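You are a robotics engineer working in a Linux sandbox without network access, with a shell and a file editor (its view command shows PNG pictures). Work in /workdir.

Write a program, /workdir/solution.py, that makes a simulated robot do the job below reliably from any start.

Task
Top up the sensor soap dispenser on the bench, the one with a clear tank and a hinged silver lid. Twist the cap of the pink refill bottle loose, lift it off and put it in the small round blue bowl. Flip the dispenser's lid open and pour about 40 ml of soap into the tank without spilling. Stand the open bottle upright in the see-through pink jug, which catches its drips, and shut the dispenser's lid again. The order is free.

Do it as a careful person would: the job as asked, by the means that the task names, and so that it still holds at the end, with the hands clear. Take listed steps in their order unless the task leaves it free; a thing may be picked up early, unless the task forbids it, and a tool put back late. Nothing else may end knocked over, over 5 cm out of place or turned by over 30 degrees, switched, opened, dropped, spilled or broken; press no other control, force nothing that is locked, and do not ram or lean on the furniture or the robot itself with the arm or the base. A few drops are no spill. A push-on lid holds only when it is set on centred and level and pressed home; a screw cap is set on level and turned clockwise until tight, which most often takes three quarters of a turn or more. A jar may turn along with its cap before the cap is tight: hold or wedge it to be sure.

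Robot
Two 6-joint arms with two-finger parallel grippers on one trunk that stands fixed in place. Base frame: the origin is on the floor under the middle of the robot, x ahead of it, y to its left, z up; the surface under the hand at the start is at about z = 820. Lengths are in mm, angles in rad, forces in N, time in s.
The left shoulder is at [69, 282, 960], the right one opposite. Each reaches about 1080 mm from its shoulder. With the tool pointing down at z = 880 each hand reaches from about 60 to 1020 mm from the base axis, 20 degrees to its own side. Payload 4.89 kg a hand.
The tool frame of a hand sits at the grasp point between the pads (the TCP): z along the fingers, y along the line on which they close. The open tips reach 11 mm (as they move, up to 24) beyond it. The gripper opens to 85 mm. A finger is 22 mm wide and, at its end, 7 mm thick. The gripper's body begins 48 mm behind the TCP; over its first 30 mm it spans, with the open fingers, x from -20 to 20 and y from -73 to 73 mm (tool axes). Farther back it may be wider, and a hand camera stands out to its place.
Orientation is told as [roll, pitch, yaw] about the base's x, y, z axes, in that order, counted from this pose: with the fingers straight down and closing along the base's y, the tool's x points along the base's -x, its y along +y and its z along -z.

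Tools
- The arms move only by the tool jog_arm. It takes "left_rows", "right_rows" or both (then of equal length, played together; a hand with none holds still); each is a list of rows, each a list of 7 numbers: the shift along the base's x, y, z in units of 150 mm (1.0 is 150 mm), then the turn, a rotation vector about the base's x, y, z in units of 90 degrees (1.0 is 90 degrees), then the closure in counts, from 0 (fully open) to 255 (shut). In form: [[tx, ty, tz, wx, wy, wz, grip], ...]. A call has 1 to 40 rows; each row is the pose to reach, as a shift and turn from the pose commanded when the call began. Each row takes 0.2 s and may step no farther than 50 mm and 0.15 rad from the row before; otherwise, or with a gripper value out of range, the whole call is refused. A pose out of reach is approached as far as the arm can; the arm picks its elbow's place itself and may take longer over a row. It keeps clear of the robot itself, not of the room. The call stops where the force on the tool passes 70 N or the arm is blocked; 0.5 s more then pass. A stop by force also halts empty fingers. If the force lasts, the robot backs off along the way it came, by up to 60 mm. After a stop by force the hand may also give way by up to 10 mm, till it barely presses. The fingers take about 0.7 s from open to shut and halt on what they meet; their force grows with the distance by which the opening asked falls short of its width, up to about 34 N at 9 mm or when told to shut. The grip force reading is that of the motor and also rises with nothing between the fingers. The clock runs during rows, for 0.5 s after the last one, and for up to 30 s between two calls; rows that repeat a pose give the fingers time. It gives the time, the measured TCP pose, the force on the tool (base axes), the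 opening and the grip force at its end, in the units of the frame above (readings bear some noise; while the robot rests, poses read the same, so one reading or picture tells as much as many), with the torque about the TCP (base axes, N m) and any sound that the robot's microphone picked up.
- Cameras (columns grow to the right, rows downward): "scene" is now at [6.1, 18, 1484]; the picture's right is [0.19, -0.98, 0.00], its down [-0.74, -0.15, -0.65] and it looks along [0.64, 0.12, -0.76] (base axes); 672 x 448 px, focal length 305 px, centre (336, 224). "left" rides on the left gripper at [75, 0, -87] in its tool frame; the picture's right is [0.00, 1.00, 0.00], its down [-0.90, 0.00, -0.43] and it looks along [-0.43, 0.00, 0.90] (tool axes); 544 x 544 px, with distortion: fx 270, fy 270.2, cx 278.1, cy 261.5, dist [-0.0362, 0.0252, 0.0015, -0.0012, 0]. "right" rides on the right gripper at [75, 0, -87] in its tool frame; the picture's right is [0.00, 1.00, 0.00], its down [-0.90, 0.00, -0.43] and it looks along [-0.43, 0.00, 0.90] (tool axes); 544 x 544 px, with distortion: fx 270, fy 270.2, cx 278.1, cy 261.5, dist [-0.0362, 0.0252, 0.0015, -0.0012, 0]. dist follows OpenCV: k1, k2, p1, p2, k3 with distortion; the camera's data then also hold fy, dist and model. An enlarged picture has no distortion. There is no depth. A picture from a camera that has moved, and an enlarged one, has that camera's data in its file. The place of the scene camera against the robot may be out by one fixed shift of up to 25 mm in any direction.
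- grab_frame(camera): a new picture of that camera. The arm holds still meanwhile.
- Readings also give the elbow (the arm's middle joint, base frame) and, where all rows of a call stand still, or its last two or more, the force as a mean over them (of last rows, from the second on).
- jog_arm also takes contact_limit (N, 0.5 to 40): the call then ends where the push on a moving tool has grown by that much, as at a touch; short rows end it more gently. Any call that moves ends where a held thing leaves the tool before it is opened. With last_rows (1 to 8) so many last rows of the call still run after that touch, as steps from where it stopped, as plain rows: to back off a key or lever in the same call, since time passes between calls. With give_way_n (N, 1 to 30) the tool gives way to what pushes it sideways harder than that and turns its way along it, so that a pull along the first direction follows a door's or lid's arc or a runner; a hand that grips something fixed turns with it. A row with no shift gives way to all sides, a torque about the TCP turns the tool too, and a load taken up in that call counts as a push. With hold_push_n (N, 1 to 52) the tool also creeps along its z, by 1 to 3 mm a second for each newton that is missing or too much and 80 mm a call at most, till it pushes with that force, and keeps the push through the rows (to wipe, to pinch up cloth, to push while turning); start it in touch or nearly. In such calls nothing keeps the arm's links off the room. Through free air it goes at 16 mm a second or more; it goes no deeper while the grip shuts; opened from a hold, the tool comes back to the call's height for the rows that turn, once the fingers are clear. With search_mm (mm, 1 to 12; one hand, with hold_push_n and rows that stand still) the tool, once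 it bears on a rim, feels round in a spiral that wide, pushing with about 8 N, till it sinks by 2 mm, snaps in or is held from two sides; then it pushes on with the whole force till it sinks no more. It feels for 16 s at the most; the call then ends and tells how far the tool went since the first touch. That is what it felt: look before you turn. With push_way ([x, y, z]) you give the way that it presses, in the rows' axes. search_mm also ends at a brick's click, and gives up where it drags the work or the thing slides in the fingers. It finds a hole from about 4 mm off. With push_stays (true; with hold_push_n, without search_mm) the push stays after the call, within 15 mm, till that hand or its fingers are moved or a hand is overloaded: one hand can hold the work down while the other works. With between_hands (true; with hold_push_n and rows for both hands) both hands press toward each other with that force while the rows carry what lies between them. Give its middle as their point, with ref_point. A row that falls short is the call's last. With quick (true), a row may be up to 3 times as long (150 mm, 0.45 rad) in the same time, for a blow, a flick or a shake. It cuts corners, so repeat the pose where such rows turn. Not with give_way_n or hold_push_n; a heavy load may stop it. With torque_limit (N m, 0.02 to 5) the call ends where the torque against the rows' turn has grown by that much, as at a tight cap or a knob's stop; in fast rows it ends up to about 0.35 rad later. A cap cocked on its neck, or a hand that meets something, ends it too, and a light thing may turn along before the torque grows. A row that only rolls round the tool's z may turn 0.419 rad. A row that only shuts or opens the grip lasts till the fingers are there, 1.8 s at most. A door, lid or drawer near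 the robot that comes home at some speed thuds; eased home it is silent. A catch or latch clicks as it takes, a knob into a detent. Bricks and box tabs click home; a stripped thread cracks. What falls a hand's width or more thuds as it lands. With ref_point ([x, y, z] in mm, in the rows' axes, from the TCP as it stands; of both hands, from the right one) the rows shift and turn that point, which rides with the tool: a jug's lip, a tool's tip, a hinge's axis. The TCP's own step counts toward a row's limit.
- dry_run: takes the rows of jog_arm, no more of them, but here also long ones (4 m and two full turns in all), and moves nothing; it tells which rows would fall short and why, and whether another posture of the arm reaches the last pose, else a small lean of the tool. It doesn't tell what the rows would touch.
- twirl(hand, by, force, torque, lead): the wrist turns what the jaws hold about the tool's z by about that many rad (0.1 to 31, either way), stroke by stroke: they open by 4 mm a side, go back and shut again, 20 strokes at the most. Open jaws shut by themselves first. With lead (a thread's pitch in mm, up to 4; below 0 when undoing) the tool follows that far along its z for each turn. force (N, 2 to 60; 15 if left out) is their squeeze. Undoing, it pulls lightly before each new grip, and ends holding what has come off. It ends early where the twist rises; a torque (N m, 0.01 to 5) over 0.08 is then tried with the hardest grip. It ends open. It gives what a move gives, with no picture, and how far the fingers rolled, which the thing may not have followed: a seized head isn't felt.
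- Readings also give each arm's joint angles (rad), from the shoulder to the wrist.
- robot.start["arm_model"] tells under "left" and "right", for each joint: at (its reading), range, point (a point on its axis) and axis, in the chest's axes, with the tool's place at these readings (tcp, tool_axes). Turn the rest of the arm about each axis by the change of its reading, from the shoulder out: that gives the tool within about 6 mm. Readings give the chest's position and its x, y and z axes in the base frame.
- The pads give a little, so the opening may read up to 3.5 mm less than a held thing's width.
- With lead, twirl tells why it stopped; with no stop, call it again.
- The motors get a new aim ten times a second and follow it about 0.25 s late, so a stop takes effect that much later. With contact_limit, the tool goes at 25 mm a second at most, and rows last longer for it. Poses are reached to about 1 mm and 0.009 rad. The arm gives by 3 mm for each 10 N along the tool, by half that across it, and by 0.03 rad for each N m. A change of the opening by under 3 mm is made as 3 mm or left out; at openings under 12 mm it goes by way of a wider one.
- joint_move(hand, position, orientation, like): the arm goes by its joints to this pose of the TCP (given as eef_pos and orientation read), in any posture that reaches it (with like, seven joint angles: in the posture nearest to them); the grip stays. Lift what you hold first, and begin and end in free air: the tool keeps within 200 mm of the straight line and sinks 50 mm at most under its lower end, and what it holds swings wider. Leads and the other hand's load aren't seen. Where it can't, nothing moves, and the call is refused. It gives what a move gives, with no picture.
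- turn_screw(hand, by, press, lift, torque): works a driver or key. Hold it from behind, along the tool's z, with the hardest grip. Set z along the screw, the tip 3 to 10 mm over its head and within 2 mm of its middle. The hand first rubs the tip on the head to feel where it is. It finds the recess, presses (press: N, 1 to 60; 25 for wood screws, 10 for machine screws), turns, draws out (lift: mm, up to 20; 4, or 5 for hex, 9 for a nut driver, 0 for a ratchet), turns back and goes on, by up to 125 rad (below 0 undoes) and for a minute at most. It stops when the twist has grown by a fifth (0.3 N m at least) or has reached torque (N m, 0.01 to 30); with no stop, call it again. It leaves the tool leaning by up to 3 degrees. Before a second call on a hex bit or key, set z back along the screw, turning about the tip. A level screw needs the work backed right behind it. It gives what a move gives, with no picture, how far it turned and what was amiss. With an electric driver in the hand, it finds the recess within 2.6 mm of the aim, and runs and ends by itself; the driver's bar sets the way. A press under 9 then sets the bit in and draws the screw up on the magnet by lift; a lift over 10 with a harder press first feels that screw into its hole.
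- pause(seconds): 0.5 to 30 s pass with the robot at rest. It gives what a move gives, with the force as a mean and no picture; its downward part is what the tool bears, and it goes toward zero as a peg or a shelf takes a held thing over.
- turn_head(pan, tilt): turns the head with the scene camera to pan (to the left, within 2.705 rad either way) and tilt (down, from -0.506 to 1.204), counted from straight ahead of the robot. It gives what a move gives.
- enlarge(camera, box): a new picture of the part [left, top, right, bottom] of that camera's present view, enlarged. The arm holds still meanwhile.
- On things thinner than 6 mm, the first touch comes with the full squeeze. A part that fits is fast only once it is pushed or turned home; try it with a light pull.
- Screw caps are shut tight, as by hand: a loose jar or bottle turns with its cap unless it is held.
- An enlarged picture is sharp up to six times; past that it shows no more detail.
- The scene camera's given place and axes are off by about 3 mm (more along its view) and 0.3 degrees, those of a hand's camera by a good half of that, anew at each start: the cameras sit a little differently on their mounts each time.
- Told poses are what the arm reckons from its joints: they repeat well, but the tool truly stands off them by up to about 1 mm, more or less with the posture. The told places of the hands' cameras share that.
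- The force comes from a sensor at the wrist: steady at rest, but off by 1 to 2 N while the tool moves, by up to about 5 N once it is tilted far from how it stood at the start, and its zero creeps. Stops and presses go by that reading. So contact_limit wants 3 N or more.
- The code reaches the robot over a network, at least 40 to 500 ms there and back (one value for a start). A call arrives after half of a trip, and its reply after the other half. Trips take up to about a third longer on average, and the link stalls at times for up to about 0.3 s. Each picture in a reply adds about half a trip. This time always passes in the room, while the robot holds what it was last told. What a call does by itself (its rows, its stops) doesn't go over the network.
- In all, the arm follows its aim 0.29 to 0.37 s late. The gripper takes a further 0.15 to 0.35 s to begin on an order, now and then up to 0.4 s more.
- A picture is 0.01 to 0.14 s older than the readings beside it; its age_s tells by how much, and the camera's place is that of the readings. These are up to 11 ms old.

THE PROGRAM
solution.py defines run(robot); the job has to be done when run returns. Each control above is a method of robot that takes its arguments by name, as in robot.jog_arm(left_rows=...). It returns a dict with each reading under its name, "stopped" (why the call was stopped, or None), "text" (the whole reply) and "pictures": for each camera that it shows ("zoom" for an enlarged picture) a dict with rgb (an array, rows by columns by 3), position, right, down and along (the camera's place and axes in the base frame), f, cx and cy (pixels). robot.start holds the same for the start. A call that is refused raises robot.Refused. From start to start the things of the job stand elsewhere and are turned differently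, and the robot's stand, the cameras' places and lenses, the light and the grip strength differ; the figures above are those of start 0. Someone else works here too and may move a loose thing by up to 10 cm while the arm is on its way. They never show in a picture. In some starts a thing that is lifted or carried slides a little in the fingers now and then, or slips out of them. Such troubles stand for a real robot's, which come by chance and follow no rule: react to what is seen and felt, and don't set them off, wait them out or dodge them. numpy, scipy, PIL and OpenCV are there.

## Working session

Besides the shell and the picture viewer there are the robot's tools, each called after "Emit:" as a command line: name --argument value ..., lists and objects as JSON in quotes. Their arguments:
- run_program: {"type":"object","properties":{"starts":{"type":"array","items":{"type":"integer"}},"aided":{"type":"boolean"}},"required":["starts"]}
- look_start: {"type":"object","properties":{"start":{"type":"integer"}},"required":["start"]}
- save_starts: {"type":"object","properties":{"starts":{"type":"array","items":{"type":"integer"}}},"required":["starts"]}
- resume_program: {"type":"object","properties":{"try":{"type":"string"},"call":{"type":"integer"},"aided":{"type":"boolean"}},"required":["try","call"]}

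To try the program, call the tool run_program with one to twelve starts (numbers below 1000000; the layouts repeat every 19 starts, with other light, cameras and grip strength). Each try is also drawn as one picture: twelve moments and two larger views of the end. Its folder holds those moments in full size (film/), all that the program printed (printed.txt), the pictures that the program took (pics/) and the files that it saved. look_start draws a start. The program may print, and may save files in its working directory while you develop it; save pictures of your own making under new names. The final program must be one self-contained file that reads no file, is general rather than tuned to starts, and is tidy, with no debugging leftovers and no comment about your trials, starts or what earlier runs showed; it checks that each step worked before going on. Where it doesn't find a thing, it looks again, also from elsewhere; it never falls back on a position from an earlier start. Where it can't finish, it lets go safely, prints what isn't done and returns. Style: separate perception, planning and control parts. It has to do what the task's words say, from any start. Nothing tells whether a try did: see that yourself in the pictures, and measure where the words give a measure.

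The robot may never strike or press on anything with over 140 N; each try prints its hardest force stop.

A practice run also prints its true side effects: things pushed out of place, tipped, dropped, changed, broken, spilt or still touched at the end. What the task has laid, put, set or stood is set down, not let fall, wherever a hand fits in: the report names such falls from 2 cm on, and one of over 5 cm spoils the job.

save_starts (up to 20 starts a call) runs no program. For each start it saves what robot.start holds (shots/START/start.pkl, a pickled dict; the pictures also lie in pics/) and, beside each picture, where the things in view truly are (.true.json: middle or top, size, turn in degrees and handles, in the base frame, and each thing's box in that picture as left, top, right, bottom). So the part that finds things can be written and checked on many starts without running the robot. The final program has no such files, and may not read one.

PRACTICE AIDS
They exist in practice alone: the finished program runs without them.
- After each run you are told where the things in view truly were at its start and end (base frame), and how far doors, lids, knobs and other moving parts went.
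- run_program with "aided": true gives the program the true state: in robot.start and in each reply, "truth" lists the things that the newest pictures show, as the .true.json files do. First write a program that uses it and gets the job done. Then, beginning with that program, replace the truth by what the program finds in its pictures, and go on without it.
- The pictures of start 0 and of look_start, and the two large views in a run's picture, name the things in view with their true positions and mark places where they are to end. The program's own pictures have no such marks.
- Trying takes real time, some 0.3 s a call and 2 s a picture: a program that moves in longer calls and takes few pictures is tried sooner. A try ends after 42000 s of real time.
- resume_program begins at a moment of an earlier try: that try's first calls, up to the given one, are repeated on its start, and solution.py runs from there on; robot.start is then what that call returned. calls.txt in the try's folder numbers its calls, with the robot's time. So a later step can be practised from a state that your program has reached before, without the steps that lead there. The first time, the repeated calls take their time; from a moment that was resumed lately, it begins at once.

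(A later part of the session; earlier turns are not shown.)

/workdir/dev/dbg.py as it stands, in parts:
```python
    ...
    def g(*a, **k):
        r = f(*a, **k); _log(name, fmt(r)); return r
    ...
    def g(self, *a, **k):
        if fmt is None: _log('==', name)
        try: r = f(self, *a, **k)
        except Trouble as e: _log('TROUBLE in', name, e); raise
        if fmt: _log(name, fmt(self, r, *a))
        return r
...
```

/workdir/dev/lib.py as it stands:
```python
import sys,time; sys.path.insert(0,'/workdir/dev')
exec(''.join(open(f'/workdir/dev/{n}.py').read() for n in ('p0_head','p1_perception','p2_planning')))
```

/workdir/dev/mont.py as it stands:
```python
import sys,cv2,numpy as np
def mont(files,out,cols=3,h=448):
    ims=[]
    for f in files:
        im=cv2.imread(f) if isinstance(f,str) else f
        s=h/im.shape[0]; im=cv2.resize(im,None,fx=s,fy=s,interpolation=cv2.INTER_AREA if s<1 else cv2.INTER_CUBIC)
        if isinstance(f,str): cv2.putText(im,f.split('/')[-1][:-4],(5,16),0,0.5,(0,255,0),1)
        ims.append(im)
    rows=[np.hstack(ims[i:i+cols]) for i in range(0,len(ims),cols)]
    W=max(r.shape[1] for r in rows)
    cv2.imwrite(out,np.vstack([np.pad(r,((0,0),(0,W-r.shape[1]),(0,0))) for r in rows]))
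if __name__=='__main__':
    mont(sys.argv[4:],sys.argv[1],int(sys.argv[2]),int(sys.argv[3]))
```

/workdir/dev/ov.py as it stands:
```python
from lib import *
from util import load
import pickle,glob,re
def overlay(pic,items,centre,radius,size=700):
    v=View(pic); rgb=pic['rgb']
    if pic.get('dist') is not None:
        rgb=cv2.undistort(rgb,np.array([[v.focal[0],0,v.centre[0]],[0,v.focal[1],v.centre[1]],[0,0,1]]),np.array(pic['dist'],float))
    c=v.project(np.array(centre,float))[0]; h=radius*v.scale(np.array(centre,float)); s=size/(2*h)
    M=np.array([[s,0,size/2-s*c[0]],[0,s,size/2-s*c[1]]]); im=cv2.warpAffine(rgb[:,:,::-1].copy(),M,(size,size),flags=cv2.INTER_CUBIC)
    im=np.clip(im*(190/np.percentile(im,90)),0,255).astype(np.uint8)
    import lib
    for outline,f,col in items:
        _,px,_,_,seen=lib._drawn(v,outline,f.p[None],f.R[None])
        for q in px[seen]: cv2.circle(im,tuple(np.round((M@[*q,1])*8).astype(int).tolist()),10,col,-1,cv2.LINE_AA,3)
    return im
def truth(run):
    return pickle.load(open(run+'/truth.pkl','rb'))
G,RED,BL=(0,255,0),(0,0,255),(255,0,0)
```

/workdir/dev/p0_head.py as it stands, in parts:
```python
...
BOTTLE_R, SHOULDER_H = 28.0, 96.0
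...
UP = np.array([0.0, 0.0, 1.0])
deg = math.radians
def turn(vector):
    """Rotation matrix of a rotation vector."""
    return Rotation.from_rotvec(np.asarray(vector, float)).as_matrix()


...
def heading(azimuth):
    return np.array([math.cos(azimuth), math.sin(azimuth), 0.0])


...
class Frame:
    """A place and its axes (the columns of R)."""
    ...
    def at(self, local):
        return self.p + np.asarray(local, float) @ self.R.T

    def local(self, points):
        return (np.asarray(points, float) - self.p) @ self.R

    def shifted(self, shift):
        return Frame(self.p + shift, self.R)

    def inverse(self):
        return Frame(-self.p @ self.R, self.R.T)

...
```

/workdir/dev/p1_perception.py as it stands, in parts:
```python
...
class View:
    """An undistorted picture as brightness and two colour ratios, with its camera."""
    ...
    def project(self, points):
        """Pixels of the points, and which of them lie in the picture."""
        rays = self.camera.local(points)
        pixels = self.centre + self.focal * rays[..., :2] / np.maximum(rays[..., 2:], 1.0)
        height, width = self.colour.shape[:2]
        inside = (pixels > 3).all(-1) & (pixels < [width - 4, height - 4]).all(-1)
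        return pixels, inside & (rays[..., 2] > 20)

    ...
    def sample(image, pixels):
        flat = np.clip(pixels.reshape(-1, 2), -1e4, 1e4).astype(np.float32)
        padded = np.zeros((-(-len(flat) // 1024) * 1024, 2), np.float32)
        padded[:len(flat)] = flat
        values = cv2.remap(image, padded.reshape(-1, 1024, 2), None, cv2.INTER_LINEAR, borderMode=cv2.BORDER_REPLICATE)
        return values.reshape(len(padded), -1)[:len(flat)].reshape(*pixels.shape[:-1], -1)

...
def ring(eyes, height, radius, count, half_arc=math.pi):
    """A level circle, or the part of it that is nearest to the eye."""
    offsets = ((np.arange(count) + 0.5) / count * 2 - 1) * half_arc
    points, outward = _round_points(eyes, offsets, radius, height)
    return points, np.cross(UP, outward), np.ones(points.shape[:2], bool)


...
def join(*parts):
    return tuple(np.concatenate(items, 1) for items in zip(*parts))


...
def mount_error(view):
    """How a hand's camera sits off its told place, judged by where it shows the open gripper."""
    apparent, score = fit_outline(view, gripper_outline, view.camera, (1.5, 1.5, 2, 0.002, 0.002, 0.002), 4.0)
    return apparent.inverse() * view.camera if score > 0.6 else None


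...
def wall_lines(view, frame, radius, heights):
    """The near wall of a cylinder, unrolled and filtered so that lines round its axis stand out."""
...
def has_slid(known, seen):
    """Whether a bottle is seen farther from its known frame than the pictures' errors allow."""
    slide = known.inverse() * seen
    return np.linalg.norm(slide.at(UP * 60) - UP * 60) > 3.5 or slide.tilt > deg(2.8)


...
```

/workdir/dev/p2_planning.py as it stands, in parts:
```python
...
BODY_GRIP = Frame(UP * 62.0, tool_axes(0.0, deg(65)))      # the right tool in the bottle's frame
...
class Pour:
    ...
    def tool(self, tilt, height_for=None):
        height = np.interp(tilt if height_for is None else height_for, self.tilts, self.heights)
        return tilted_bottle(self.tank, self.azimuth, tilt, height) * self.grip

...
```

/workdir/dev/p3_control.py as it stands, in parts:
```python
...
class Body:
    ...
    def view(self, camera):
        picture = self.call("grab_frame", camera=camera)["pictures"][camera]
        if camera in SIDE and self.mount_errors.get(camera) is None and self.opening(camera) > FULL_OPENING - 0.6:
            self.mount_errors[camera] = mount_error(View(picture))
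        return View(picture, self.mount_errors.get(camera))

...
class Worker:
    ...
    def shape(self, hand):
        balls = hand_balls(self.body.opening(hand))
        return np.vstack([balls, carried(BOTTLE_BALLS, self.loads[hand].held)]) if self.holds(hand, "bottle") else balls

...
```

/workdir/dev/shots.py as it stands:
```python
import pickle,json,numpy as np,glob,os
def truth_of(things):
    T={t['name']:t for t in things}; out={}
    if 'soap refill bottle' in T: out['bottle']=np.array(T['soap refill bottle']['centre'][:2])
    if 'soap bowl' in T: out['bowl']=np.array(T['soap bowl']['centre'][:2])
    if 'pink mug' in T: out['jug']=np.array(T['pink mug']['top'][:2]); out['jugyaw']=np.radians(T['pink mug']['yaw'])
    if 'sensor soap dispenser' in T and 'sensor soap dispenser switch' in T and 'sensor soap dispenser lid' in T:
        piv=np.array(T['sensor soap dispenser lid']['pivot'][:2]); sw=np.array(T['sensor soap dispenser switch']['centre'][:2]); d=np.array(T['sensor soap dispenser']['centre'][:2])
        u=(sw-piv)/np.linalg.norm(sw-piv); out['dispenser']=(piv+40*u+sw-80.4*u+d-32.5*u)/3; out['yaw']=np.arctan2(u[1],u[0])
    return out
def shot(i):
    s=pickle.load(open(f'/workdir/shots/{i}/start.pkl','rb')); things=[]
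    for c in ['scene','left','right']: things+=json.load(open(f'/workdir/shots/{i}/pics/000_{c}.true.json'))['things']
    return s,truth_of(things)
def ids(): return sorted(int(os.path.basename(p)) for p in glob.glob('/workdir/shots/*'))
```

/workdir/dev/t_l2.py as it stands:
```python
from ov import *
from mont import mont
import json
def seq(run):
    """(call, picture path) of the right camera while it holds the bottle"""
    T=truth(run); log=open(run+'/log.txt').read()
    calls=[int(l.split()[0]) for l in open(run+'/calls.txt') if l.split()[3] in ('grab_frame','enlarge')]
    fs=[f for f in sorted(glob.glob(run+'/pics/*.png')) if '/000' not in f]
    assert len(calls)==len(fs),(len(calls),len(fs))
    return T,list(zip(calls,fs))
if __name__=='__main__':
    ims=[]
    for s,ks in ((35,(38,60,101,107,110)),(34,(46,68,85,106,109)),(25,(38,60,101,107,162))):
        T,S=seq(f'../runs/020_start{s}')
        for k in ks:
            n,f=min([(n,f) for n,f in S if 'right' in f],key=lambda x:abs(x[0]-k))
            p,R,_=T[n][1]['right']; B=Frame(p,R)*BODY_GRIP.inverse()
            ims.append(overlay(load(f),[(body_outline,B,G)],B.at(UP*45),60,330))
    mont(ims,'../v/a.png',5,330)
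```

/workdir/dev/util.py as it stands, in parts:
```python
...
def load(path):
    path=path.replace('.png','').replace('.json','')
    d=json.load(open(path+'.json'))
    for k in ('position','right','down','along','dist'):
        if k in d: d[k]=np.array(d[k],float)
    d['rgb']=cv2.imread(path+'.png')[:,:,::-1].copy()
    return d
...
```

View /workdir/v/a.png

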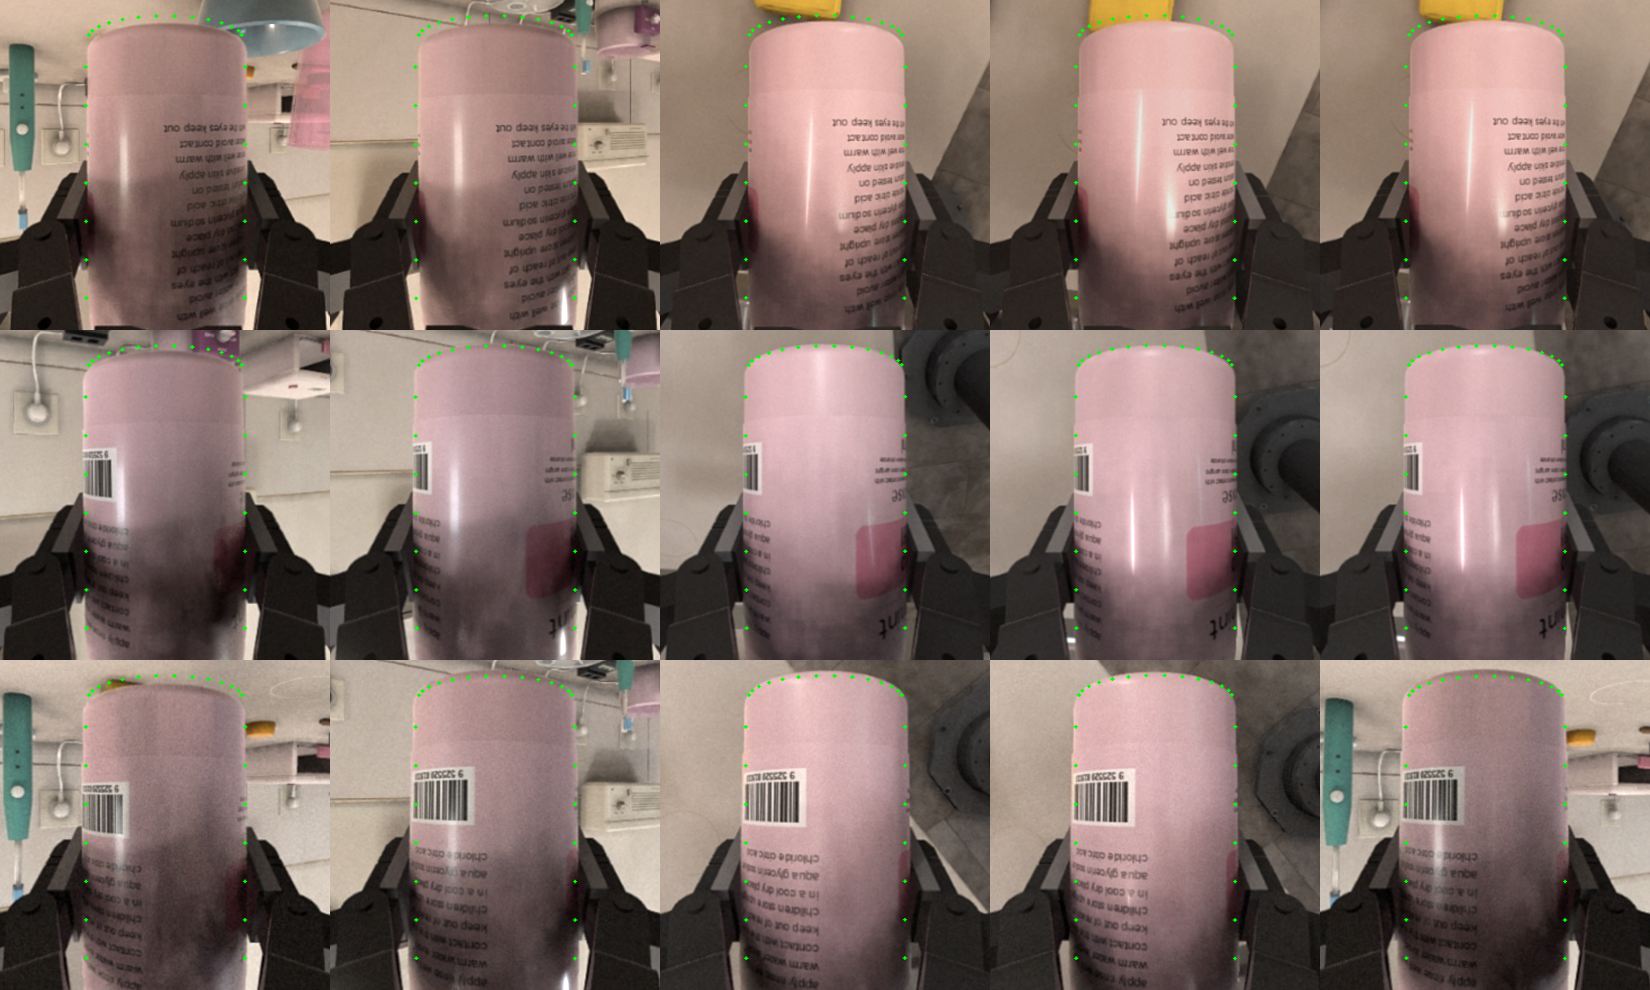

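```bash
cd /workdir/dev; cat > t_l3.py <<'E'
from t_l2 import *
import lib
class Label2:
    STEP, SLIDE = 0.3, 21.0
    def __init__(self, view, bottle, M):
        self.print = np.ascontiguousarray(wall_lines(view, bottle, BOTTLE_R, np.arange(3, 72, self.STEP))[:, M:61-M])
    def locate(self, view, bottle):
        heights = np.arange(3 - self.SLIDE, 72 + self.SLIDE, self.STEP)
        for step, count in ((2.5, 5), (1.0, 2), (0.4, 2)):
            options = []
            for shift, angle in itertools.product(step * np.arange(-count, count + 1), repeat=2):
                R = turn([0.0, deg(angle), 0.0])
                trial = bottle * Frame([shift, 0.0, 40.0] - R @ (40.0 * UP), R)
                m = cv2.matchTemplate(wall_lines(view, trial, BOTTLE_R, heights), self.print, cv2.TM_CCORR_NORMED)
                r,c=np.unravel_index(m.argmax(),m.shape)
                options.append((m.max(), r, c, trial))
            score, row, col, bottle = max(options, key=lambda option: option[0])
            bottle = bottle.shifted(bottle.R[:, 2] * (row * self.STEP - self.SLIDE))
        return bottle, score, col
M=int(sys.argv[1]); stride=int(sys.argv[2])
for run in sys.argv[3:]:
    run='../runs/'+run; T,S=seq(run); me=None; lab=None; out=[]; held=BODY_GRIP.inverse(); k=0
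    t0=time.time(); cnt=0
    for n,f in S:
        if 'right' not in f: continue
        if me is None: me=mount_error(View(load(f)))
        p,R,o=T[n][1]['right']
        if not 50<o<60: continue
        k+=1
        if k>3 and k%stride: continue
        v=View(load(f),me); tool=Frame(p,R)
        if lab is None: lab=Label2(v,tool*held,M); continue
        known=tool*held; g,s,c=lab.locate(v,known); cnt+=1
        t={x['name']:x for x in T[n][0]}.get('soap refill bottle')
        e=g.local(t['centre'])-UP*74 if t else np.zeros(3)
        slid=has_slid(known,g)
        if slid: held=tool.inverse()*g
        out.append(f"{'*' if slid else ''}{s:.2f}r{c-M}({e[0]:.0f},{e[2]:.0f},{math.degrees(g.tilt)-(t or {}).get('tilt',0):.0f})")
    print(run[-7:],f'{(time.time()-t0)/cnt:.1f}s',' '.join(out),flush=True)
E
(python3 t_l3.py 10 3 020_start35 020_start34 020_start25 020_start22 020_start19 020_start37 > /tmp/a.txt &  python3 t_l3.py 10 3 020_start24 020_start20 020_start23 020_start28 020_start29 > /tmp/b.txt; wait); cat /tmp/a.txt /tmp/b.txt
```

```text
start35 1.1s 0.86r0(-1,0,-0) 0.85r-1(-0,0,-0) 0.82r-2(0,2,1) 0.77r-3(1,2,1) 0.76r-3(-0,2,2) *0.74r-2(1,-1,-5) 0.71r-3(1,-1,-5) 0.68r-3(1,-2,-5) 0.69r-3(1,-1,-5) 0.73r-3(1,-1,-5) *0.70r-3(-0,3,1) 0.71r-3(1,3,2) 0.70r-3(1,3,2) *0.74r-3(1,-1,-5) 0.72r-3(1,-1,-5) *0.64r-4(1,3,3) 0.68r-3(0,2,2) *0.72r-3(1,-2,-6) *0.82r-3(1,1,1)
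start34 1.0s 0.68r0(0,-1,1) 0.60r7(-1,1,-1) 0.63r7(1,1,2) 0.63r7(-0,1,2) 0.61r7(-1,1,2) 0.60r6(-0,1,2) 0.60r7(-0,1,2) 0.61r7(-0,1,3) 0.60r7(0,1,2) 0.61r7(1,1,2) 0.59r6(0,1,3)
start25 1.0s 0.55r0(1,1,0) *0.57r-4(1,0,0) 0.62r-5(0,1,2) 0.59r-5(1,1,2) *0.56r-5(2,-1,-4) 0.57r-5(2,-1,-3) 0.56r-5(2,-1,-4) 0.57r-5(1,-1,-3) 0.57r-5(2,-1,-3) *0.59r-4(0,1,2) 0.57r-4(1,2,2) *0.57r-5(2,-2,-3)
start22 1.0s 0.69r0(1,1,-0) 0.70r0(2,0,-1) *0.67r0(2,0,1) 0.67r0(2,0,2) 0.69r0(1,0,1) 0.69r-1(2,0,0) *0.61r-1(1,0,1) 0.61r-1(1,1,2) 0.61r-1(2,0,2) 0.60r-1(2,1,3) *0.60r0(3,-3,-4) *0.62r-1(2,1,3)
start19 1.1s 0.90r0(-0,-1,0) 0.89r2(-0,1,1) 0.87r2(-1,-0,-1) 0.87r2(-1,-1,-1) 0.87r2(-1,-0,-0) 0.83r2(-0,-1,-1) 0.84r2(-1,0,0) 0.84r2(-1,-1,-0) 0.81r2(-1,-0,-1) 0.82r2(-1,-1,-0) 0.85r2(-1,-1,-1) 0.86r4(-0,-0,0)
start37 1.0s 0.87r0(-0,2,0) 0.88r0(1,1,0) 0.85r0(0,1,1) 0.84r0(0,2,1) 0.84r0(0,2,1) 0.84r0(0,2,2) *0.82r0(0,-1,-4) 0.82r0(1,-1,-4) 0.82r0(1,-1,-4) 0.82r0(1,-0,-3) 0.82r0(0,-1,-5) *0.85r0(-0,1,0)
start24 1.2s 0.90r0(1,1,0) 0.89r0(1,1,0) 0.86r0(-0,-2,-2) 0.85r0(0,-2,-2) 0.84r-2(0,-2,-2) 0.84r-1(-0,-2,-2) *0.82r-2(-0,-1,-1) *0.80r-2(0,0,1) *0.81r-2(-0,-3,-2)
start20 1.1s 0.90r0(1,-1,0) 0.88r0(1,-1,0) 0.88r0(1,-1,-1) 0.87r0(1,-1,-0) 0.84r0(0,-1,-0) 0.83r0(1,-1,-1) 0.82r0(0,-1,-0) 0.82r-1(2,-2,-2) 0.83r0(1,-1,-1) 0.84r0(0,-2,-1) 0.84r0(1,-2,-1) 0.88r0(1,-1,1)
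start23 1.0s 0.85r0(0,-0,-1) 0.85r0(0,-0,-1) 0.83r0(-0,0,-1) 0.82r0(0,0,0) 0.82r0(-0,2,2) 0.81r0(0,-1,-3) 0.82r0(-0,-1,-2) 0.82r0(-1,1,1) 0.82r0(-0,-1,-2) 0.81r0(0,-0,-2) 0.82r0(-0,-1,-2)
start28 1.0s 0.95r0(0,-1,0) 0.93r0(1,-1,1) 0.91r0(0,-1,0) 0.90r0(1,-2,-2) 0.89r0(1,-1,-1) *0.88r0(1,-2,-3) 0.89r0(1,-1,-1) 0.89r0(1,-1,-1) 0.89r0(1,-1,-1) 0.89r0(0,-1,-1) 0.89r0(1,-1,-1) 0.94r0(1,-1,2)
start29 1.1s 0.84r0(2,1,1) *0.49r0(1,-1,5) *0.55r0(2,1,-1) 0.53r0(3,1,-1) 0.51r1(3,2,0) 0.52r0(2,2,0) 0.55r0(2,1,0) 0.53r0(3,0,-2) 0.52r0(3,1,-0) 0.51r1(1,1,-0) 0.48r0(2,1,0) 0.80r0(3,1,1)
```

```bash
cd /workdir/dev; cat > t_l3.py <<'E'
from t_l2 import *
import lib
def wall(view, frame, radius, heights, half=55):
    arc = ring(frame.local(view.eye)[None], 0.0, radius, round(half*61/55), deg(half))[0]
    pixels, _ = view.project(frame.at(arc + heights[:, None, None] * UP))
    step = heights[1] - heights[0]
    lines = ndimage.gaussian_filter(view.sample(view.colour, pixels) * view.CHANNEL_GAIN, (0.6 / step, 1.2, 0), order=(2, 0, 0))
    return np.tanh(lines / step ** 2 / 0.15).astype(np.float32)
class Label2:
    STEP, SLIDE = 0.3, 21.0
    def __init__(self, view, bottle):
        self.print = wall(view, bottle, BOTTLE_R, np.arange(3, 72, self.STEP), 51)
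    def still(self, view, bottle):
        return cv2.matchTemplate(wall(view, bottle, BOTTLE_R, np.arange(3-.9, 72+.9, self.STEP), 69), self.print, cv2.TM_CCORR_NORMED).max()
    def locate(self, view, bottle):
        heights = np.arange(3 - self.SLIDE, 72 + self.SLIDE, self.STEP)
        for step, count in ((2.5, 5), (1.0, 2), (0.4, 2)):
            options = []
            for shift, angle in itertools.product(step * np.arange(-count, count + 1), repeat=2):
                R = turn([0.0, deg(angle), 0.0])
                trial = bottle * Frame([shift, 0.0, 40.0] - R @ (40.0 * UP), R)
                m = cv2.matchTemplate(wall(view, trial, BOTTLE_R, heights, 69), self.print, cv2.TM_CCORR_NORMED)
                r,c=np.unravel_index(m.argmax(),m.shape)
                options.append((m.max(), r, c-(m.shape[1]-1)/2, trial))
            score, row, col, bottle = max(options, key=lambda option: option[0])
            bottle = bottle.shifted(bottle.R[:, 2] * (row * self.STEP - self.SLIDE))
        return bottle, score, col
for run in sys.argv[1:]:
    run='../runs/'+run; T,S=seq(run); me=None; lab=None; out=[]; held=BODY_GRIP.inverse()
    for n,f in S:
        if 'right' not in f: continue
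        if me is None: me=mount_error(View(load(f)))
        p,R,o=T[n][1]['right']
        if not 50<o<60: continue
        v=View(load(f),me); tool=Frame(p,R); known=tool*held
        t={x['name']:x for x in T[n][0]}.get('soap refill bottle')
        def err(g):
            e=g.local(t['centre'])-UP*74 if t else np.zeros(3)
            return f"({e[0]:.0f},{e[2]:.0f},{math.degrees(g.tilt)-(t or {}).get('tilt',0):.0f})"
        if lab is not None:
            st=lab.still(v,known)
            if st<0.75:
                g,s,c=lab.locate(v,known); slid=s>st+0.1
                out.append(f"[{'*' if slid else ''}{st:.2f}/{s:.2f}r{c:.0f} {err(known)}>{err(g)}]")
                if slid: held=tool.inverse()*g
            else: out.append(f'{st*100:.0f}')
        lab=Label2(v,tool*held)
    print(run[-11:],' '.join(out),'end',err(tool*held),flush=True)
E
(python3 t_l3.py 020_start35 020_start34 020_start25 020_start22 020_start19 020_start37 017_start1{0,1,2,3} > /tmp/a.txt 2>&1 &  python3 t_l3.py 020_start24 020_start20 020_start23 020_start28 020_start29 016_start{2,5,7,8} 017_start14 017_start9 > /tmp/b.txt 2>&1; wait); cat /tmp/a.txt /tmp/b.txt
```

```text
020_start35 82 84 81 86 89 [*0.54/0.91r-1 (1,0,2)>(1,1,0)] 91 92 94 93 90 93 88 92 90 91 90 91 84 91 88 85 87 87 91 87 91 87 92 90 88 88 91 87 91 [*0.73/0.91r0 (4,1,-2)>(1,1,1)] 91 88 89 90 86 90 89 89 87 90 94 88 89 91 90 92 [0.65/0.66r0 (2,1,-0)>(2,1,0)] end (2,1,-0)
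020_start34 [0.72/0.72r0 (-0,-0,-1)>(0,-1,0)] [*0.40/0.67r7 (-2,-1,-1)>(-0,1,-1)] [0.68/0.75r0 (-1,1,2)>(-0,1,2)] 77 83 80 79 84 80 80 83 87 81 81 87 78 82 [*0.71/0.89r0 (-0,1,1)>(1,1,1)] 86 90 90 92 91 90 92 87 89 91 89 88 [0.60/0.63r0 (1,0,-1)>(2,-1,3)] end (1,0,-1)
020_start25 [0.58/0.59r0 (1,1,-1)>(1,1,-0)] [*0.21/0.58r-5 (-2,-2,-3)>(1,0,0)] [0.73/0.73r0 (1,1,1)>(1,1,1)] 79 77 84 83 85 83 86 77 79 80 79 80 84 80 81 80 81 81 78 79 86 83 78 81 87 83 75 83 77 81 [0.61/0.62r1 (1,1,0)>(1,1,2)] end (1,1,0)
020_start22 [0.66/0.67r0 (1,1,-1)>(1,1,-0)] [0.67/0.66r0 (2,0,-1)>(2,0,-1)] [*0.23/0.67r0 (1,-2,4)>(2,-0,1)] [0.67/0.69r0 (2,0,1)>(2,0,2)] [0.70/0.73r0 (2,0,1)>(3,0,2)] 76 75 78 77 77 75 [*0.59/0.75r0 (3,-2,-2)>(3,-0,1)] [0.72/0.77r0 (3,0,2)>(2,0,2)] 78 78 77 81 80 79 79 79 80 78 83 83 80 78 78 80 82 84 85 81 [*0.25/0.56r1 (2,-1,-4)>(3,0,1)] end (3,0,1)
020_start19 86 82 87 85 87 90 90 88 87 88 89 88 87 86 91 89 82 87 92 90 91 91 90 88 89 88 88 90 91 92 89 [0.74/0.74r3 (-0,-1,0)>(0,-1,1)] end (-0,-1,0)
020_start37 81 84 86 89 89 86 86 90 91 90 90 91 89 91 89 88 91 91 92 87 91 89 88 92 90 89 91 90 89 89 85 78 end (-0,1,0)
017_start10 89 end (0,-1,1)
017_start11 77 [*0.61/0.76r1 (1,-1,-2)>(1,0,-1)] 80 83 85 83 84 85 85 86 83 83 84 85 86 84 85 87 87 87 84 82 85 84 85 86 87 87 88 86 88 78 end (1,-1,0)
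017_start12 87 85 88 [*0.11/0.91r0 (2,-5,5)>(2,-2,-1)] 94 95 95 94 90 90 95 91 95 94 94 94 97 94 94 96 96 95 94 96 93 96 96 95 87 end (0,-2,1)
017_start13 89 [*0.73/0.86r-3 (-0,-2,-1)>(1,-2,-0)] 82 86 91 91 90 91 92 91 91 92 92 92 93 92 91 90 89 90 90 89 92 92 90 91 91 89 94 93 89 79 end (2,-2,-0)
020_start24 89 85 86 87 89 89 87 85 86 90 85 88 92 89 93 83 [*0.36/0.91r-1 (5,-0,-4)>(1,1,0)] 86 86 91 [*0.22/0.89r0 (4,0,-6)>(1,1,2)] 84 93 89 84 end (2,3,1)
020_start20 90 86 86 86 91 90 90 89 88 90 91 86 89 90 90 91 89 91 90 85 86 90 89 93 91 91 91 93 91 89 90 80 end (2,-1,0)
020_start23 84 83 85 85 84 86 88 86 86 86 88 89 85 88 89 89 86 83 82 89 86 85 89 90 87 88 86 91 87 81 end (-0,-1,-1)
020_start28 93 92 92 91 93 94 94 94 94 92 92 94 92 93 94 95 92 96 95 96 96 94 93 94 95 93 95 96 94 94 95 86 end (1,-0,0)
020_start29 83 [0.64/0.67r0 (1,0,0)>(2,0,1)] [*0.69/0.81r0 (0,1,-0)>(1,1,-0)] 82 86 93 92 91 86 90 90 91 93 85 88 90 92 85 91 91 93 92 90 78 91 92 94 94 91 87 89 [0.55/0.62r1 (2,1,0)>(3,1,0)] end (2,1,0)
/016_start2 [0.65/0.63r0 (-0,-0,0)>(-0,0,1)] end (-0,-0,0)
/016_start5  end (1,0,0)
/016_start7 [*0.39/0.80r1 (3,-5,-2)>(1,-1,-1)] end (1,-1,-1)
/016_start8 93 end (1,1,-1)
017_start14 77 76 81 84 85 86 88 87 88 83 84 86 88 85 88 89 88 90 86 86 87 89 85 84 87 86 84 86 86 77 end (-0,1,0)
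/017_start9  end (-0,1,0)
```

```bash
cd /workdir/dev; cat > t_c2.py <<'E'
from t_l2 import *
rows=[]
for run in sorted(glob.glob('../runs/01[5-9]*')+glob.glob('../runs/020*')):
    try: T,S=seq(run)
    except Exception as e: continue
    out=[]
    for n,f in S:
        if 'left' not in f or n not in T: continue
        t={x['name']:x for x in T[n][0]}
        c=t.get('soap refill bottle cap'); b=t.get('soap refill bottle')
        if not c: continue
        top=np.array(c['centre'])+UP*10
        pic=load(f); v=View(pic); d=np.linalg.norm(v.eye-top)
        if d>330 or T[n][1]['left'][2]<36 and d<140: continue
        px,ins=v.project(np.array([top+heading(a)*7 for a in np.arange(8)*math.pi/4]))
        if not ins.all(): continue
        col=np.median(v.sample(v.colour,px),0)
        rgb=cv2.undistort(pic['rgb'],np.array([[v.focal[0],0,v.centre[0]],[0,v.focal[1],v.centre[1]],[0,0,1]]),np.array(pic['dist'],float))
        q=px.mean(0).round().astype(int)
        out.append(f"{'bowl' if top[2]<870 else ''}({col[0]:.2f} {col[1]:.2f} {col[2]:.2f} R{rgb[q[1],q[0],0]})")
    print(run[-11:],*out)
E
python3 t_c2.py
```

```text
/015_start1 (0.11 0.32 0.16 R218) (0.10 0.31 0.16 R220) (-0.44 0.33 0.16 R124)
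/015_start2 (0.14 0.32 0.16 R242) (0.09 0.34 0.15 R179)
/015_start3 (0.09 0.33 0.16 R187) (0.13 0.33 0.16 R207) (-0.50 0.35 0.15 R107)
/015_start4 (0.14 0.32 0.17 R210) (0.03 0.34 0.15 R187) (-0.13 0.31 0.12 R142)
/016_start2 (0.14 0.32 0.17 R242) (0.12 0.33 0.15 R186) bowl(0.14 0.34 0.17 R203)
/016_start5 (0.16 0.32 0.16 R202) (0.20 0.33 0.17 R218)
/016_start7 (0.12 0.31 0.16 R198) (0.10 0.33 0.16 R197) bowl(0.11 0.30 0.16 R219)
/016_start8 (-0.02 0.35 0.16 R206) (0.03 0.33 0.15 R219) bowl(0.12 0.32 0.16 R223)
017_start10 (0.17 0.33 0.16 R235) (0.10 0.33 0.16 R185)
017_start11 (0.09 0.33 0.17 R243) (0.16 0.31 0.15 R234) bowl(0.08 0.32 0.16 R230) bowl(0.17 0.30 0.16 R203)
017_start12 (0.10 0.25 0.15 R255) (0.06 0.31 0.16 R242) (0.10 0.31 0.15 R241) bowl(0.02 0.31 0.16 R239) bowl(0.14 0.33 0.17 R217)
017_start13 (0.02 0.34 0.16 R206) (0.03 0.32 0.15 R213) bowl(0.08 0.31 0.16 R225) bowl(0.16 0.31 0.15 R189)
017_start14 (0.10 0.31 0.16 R233) (0.14 0.32 0.15 R208) bowl(0.26 0.30 0.16 R222)
/017_start9
019_start14
/019_start9
020_start19 (0.13 0.32 0.16 R242) (0.11 0.32 0.15 R221) bowl(0.11 0.31 0.16 R234)
020_start20 (0.12 0.32 0.16 R222) (0.10 0.33 0.15 R210) bowl(0.01 0.33 0.16 R218)
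020_start22 (0.05 0.32 0.15 R198) (0.14 0.33 0.15 R195) bowl(0.06 0.34 0.16 R197)
020_start23 (0.12 0.31 0.16 R245) (0.10 0.31 0.15 R222) bowl(0.12 0.30 0.16 R246)
020_start24 (0.19 0.31 0.15 R226) (0.20 0.31 0.16 R213) bowl(0.06 0.33 0.17 R197)
020_start25 (0.06 0.33 0.17 R216) (0.02 0.33 0.16 R205) bowl(0.08 0.33 0.17 R233)
020_start28 (0.12 0.32 0.16 R207) (0.18 0.33 0.16 R195) bowl(0.12 0.33 0.17 R228)
020_start29 (0.17 0.33 0.17 R205) (0.13 0.33 0.16 R189) bowl(0.16 0.31 0.17 R208)
020_start34 (0.16 0.32 0.17 R218) (0.16 0.32 0.16 R219) (0.19 0.34 0.16 R193) bowl(0.09 0.33 0.17 R192)
020_start35 (0.12 0.33 0.17 R245) (0.10 0.32 0.16 R219) bowl(0.01 0.33 0.17 R209)
020_start36 (0.11 0.15 0.16 R255) (0.14 -0.05 0.15 R255) (0.08 0.14 0.15 R254) (0.10 0.19 0.16 R253) (0.06 0.11 0.16 R255)
020_start37 (0.12 0.31 0.15 R226) (0.12 0.31 0.15 R243) bowl(0.07 0.31 0.16 R229)
```

```bash
cd /workdir/dev; cat sub.py; cat mock.py; grep -h "feel left met True" ../runs/020*/log.txt | awk '{print $(NF-2), $NF}' | tr '\n' ';'
```

```text
def sub(p,*pairs):
    s=open(p).read()
    for a,b in pairs:
        assert s.count(a)==1,(p,a,s.count(a)); s=s.replace(a,b)
    open(p,'w').write(s)
"""kinematic mock: python3 mock.py N_displaced [layouts]"""
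import sys,time,io,contextlib; sys.path.insert(0,'/workdir/dev')
exec(''.join(open(f'/workdir/dev/{n}.py').read() for n in ('p0_head','p1_perception','p2_planning','p3_control')))
from shots import shot
def caller(): 
    f=sys._getframe(2); n=[]
    while f: n.append(f.f_code.co_name); f=f.f_back
    return n
class W: pass
class Rob:
    class Refused(Exception): pass
    def __init__(s,start):
        s.start=start
class MBody(Body):
    def __init__(s,robot):
        super().__init__(robot); s.t={h:super(MBody,s).tool(h) for h in SIDE}; s.o=dict(s.asked)
    def tool(s,h): return s.t[h]
    def opening(s,h): return s.o[h]
    def call(s,c,**k): return {'stopped':'it has come off'}
    def view(s,c): return None
    def close_view(s,*a): return None
    def follow(s,h,tools,**lim):
        prev=s.t[h]
        for t in tools:
            if np.linalg.norm(t.p-prev.p)>50 or np.linalg.norm(turn_vector(t.R@prev.R.T))>0.15: W.notes.append(f'BIGROW {caller()[:4]}')
            prev=t
        W.rows+=len(tools)+4
        if s.asked[h]>TAB_PINCH or not(W.job.loads[h] or 'open_lid' in caller()): s.o[h]=s.asked[h]
        balls,slack=swept(h,tools,W.job.shape(h)); c=[n for n in caller() if n in STEPS][-1:]+[n for n in caller() if n in('travel','make_way')][:1]
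        if slack<-0.02: W.notes.append(f'slack {slack:.2f} {h} {c}')
        if len(c)>1:
            g=W.job.room_for(h).gap(balls)
            if g<10: W.notes.append(f'gap {g:.0f} {h} {c}')
        if 'give_doses' in caller() and 'carry' not in caller() and W.job.load_frame('right') is not None and (tools[2]*W.job.loads['right'].held).tilt>W.onset: W.ml+=3
        s.t[h]=tools[-1]
    def feel(s,h,goal,*a):
        c=caller()
        if 'lower' in c[:1]: s.follow(h,between(h,s.t[h],raised(goal,14),4,.05)); return True
        if 'shut_lid' in c[:1]: s.follow(h,between(h,s.t[h],raised(goal,11.5),4,.05)); return True
        s.follow(h,between(h,s.t[h],goal,4,.05)); return False
    def grip(s,h,o):
        c=caller(); s.asked[h]=o
        s.o[h]=19.8 if o==TAB_PINCH else sys._getframe(1).f_locals['load'].width if o==0 and c[0]=='take' else o
        return s.o[h]
STEPS=('survey','open_lid','fetch_bottle','pass_to_right','undo_cap','lay_cap_in_bowl','check_cap_in_bowl','pour','pass_to_left','stand_bottle_in_jug','check_bottle_in_jug','shut_lid','set_down')
Body=MBody
def key(m): return [k for k,v in MODELS.items() if v is m][0].replace('open ','')
def where(n): return W.job.room.things[n] if n=='cap' or (n=='bottle' and not W.job.capped) else W.th[n]
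def candidates(v,m,*a): return [(1,where(key(m)))]
def pinpoint(v,m,e,r): return 1,where(key(m))
def soap_in_sight(v,d): return float(W.job.room.lid>0)
def hanging_bottle(v,o,b): return b,1
def cap_on_bottle(*a): return True
def cap_in_bowl(*a): return 'nocap' not in W.inject or W.inject.remove('nocap')
def fit_outline(v,o,f,*a): return f,1
class Label:
    def __init__(s,*a): pass
    def locate(s,v,k): return (k*Frame(np.array([W.rng.normal()*3,0,-4.]),turn([0,W.rng.normal()*.07,0])) if W.rng.random()<.04 else k),1
class Gauge:
    def __init__(s,*a): s.a=W.ml
    def read(s,v): return W.ml-s.a,1
    def tank_in_place(s,v): return True
def trial(i,seed,inject=(),fail=()):
    s,T=shot(i); W.rng=rng=np.random.default_rng(seed+100*i); W.notes=[]; W.ml=0; W.rows=0; W.onset=deg(rng.uniform(68,90)); W.inject=list(inject)
    T.setdefault('jug',T['bottle']*[1,0]+[-60,470])
    th={n:Frame.upright(*T[n]) for n in ('bottle','bowl','jug')}; th['dispenser']=Frame.upright(*T['dispenser'],BENCH,T['yaw']); moved=''
    if seed:
        n=list(th)[seed%4]; R={'bottle':30,'bowl':42,'jug':75,'dispenser':62}
        cen=lambda k,f: f.at([30,0,0]) if k=='dispenser' else f.p
        for _ in range(100):
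            f=Frame.upright(*(th[n].p+heading(rng.uniform(0,7))*rng.uniform(40,100))[:2],BENCH,th[n].yaw+(rng.normal()*.3 if n=='dispenser' else 0))
            if all(np.linalg.norm(cen(n,f)-cen(k,g))>R[n]+R[k]+15 for k,g in th.items() if k!=n) and min(g.p[0] for g in th.values())-30<f.p[0]<max(g.p[0] for g in th.values())+40: break
        th[n]=f; moved=f'{n}->{f.p[:2].astype(int)}'
    W.th=th; W.job=job=Job(Rob(s)); t=time.time(); out=io.StringIO()
    for name in fail:
        def bad(): raise Trouble('injected')
        bad.__name__=name; setattr(job,name,bad)
    with contextlib.redirect_stdout(out): job.work()
    txt=sorted(set(out.getvalue().strip().split('\n'))-{''})
    if txt or W.notes or job.left_undone() or fail: print(i,seed,moved,txt,sorted(set(W.notes)),job.left_undone(),[h for h in SIDE if job.loads[h]] or '',flush=True)
    return W.rows*.2,time.time()-t
if __name__=='__main__':
    a,b=int(sys.argv[1]),int(sys.argv[2])
    r=np.array([trial(i,k) for k in range(a,b) for i in ([int(x) for x in sys.argv[3:]] or range(19))]); print(len(r),'trials; motion s, cpu s',r.mean(0).round(),r.max(0).round())
858.9] 14.4;979.4] 18.1;859.1] 14.6;978.8] 14.8;857.6] 13.1;978.6] 14.6;858.6] 14.1;978.1] 14.1;857.4] 12.9;982.9] 18.9;858.8] 14.3;984.2] 13.1;858.8] 14.3;978.7] 14.7;858.4] 13.9;978.5] 13.5;859.1] 14.6;983.7] 15.1;858.1] 13.6;976.7] 12.7;857.8] 13.3;978.8] 9.6;
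```

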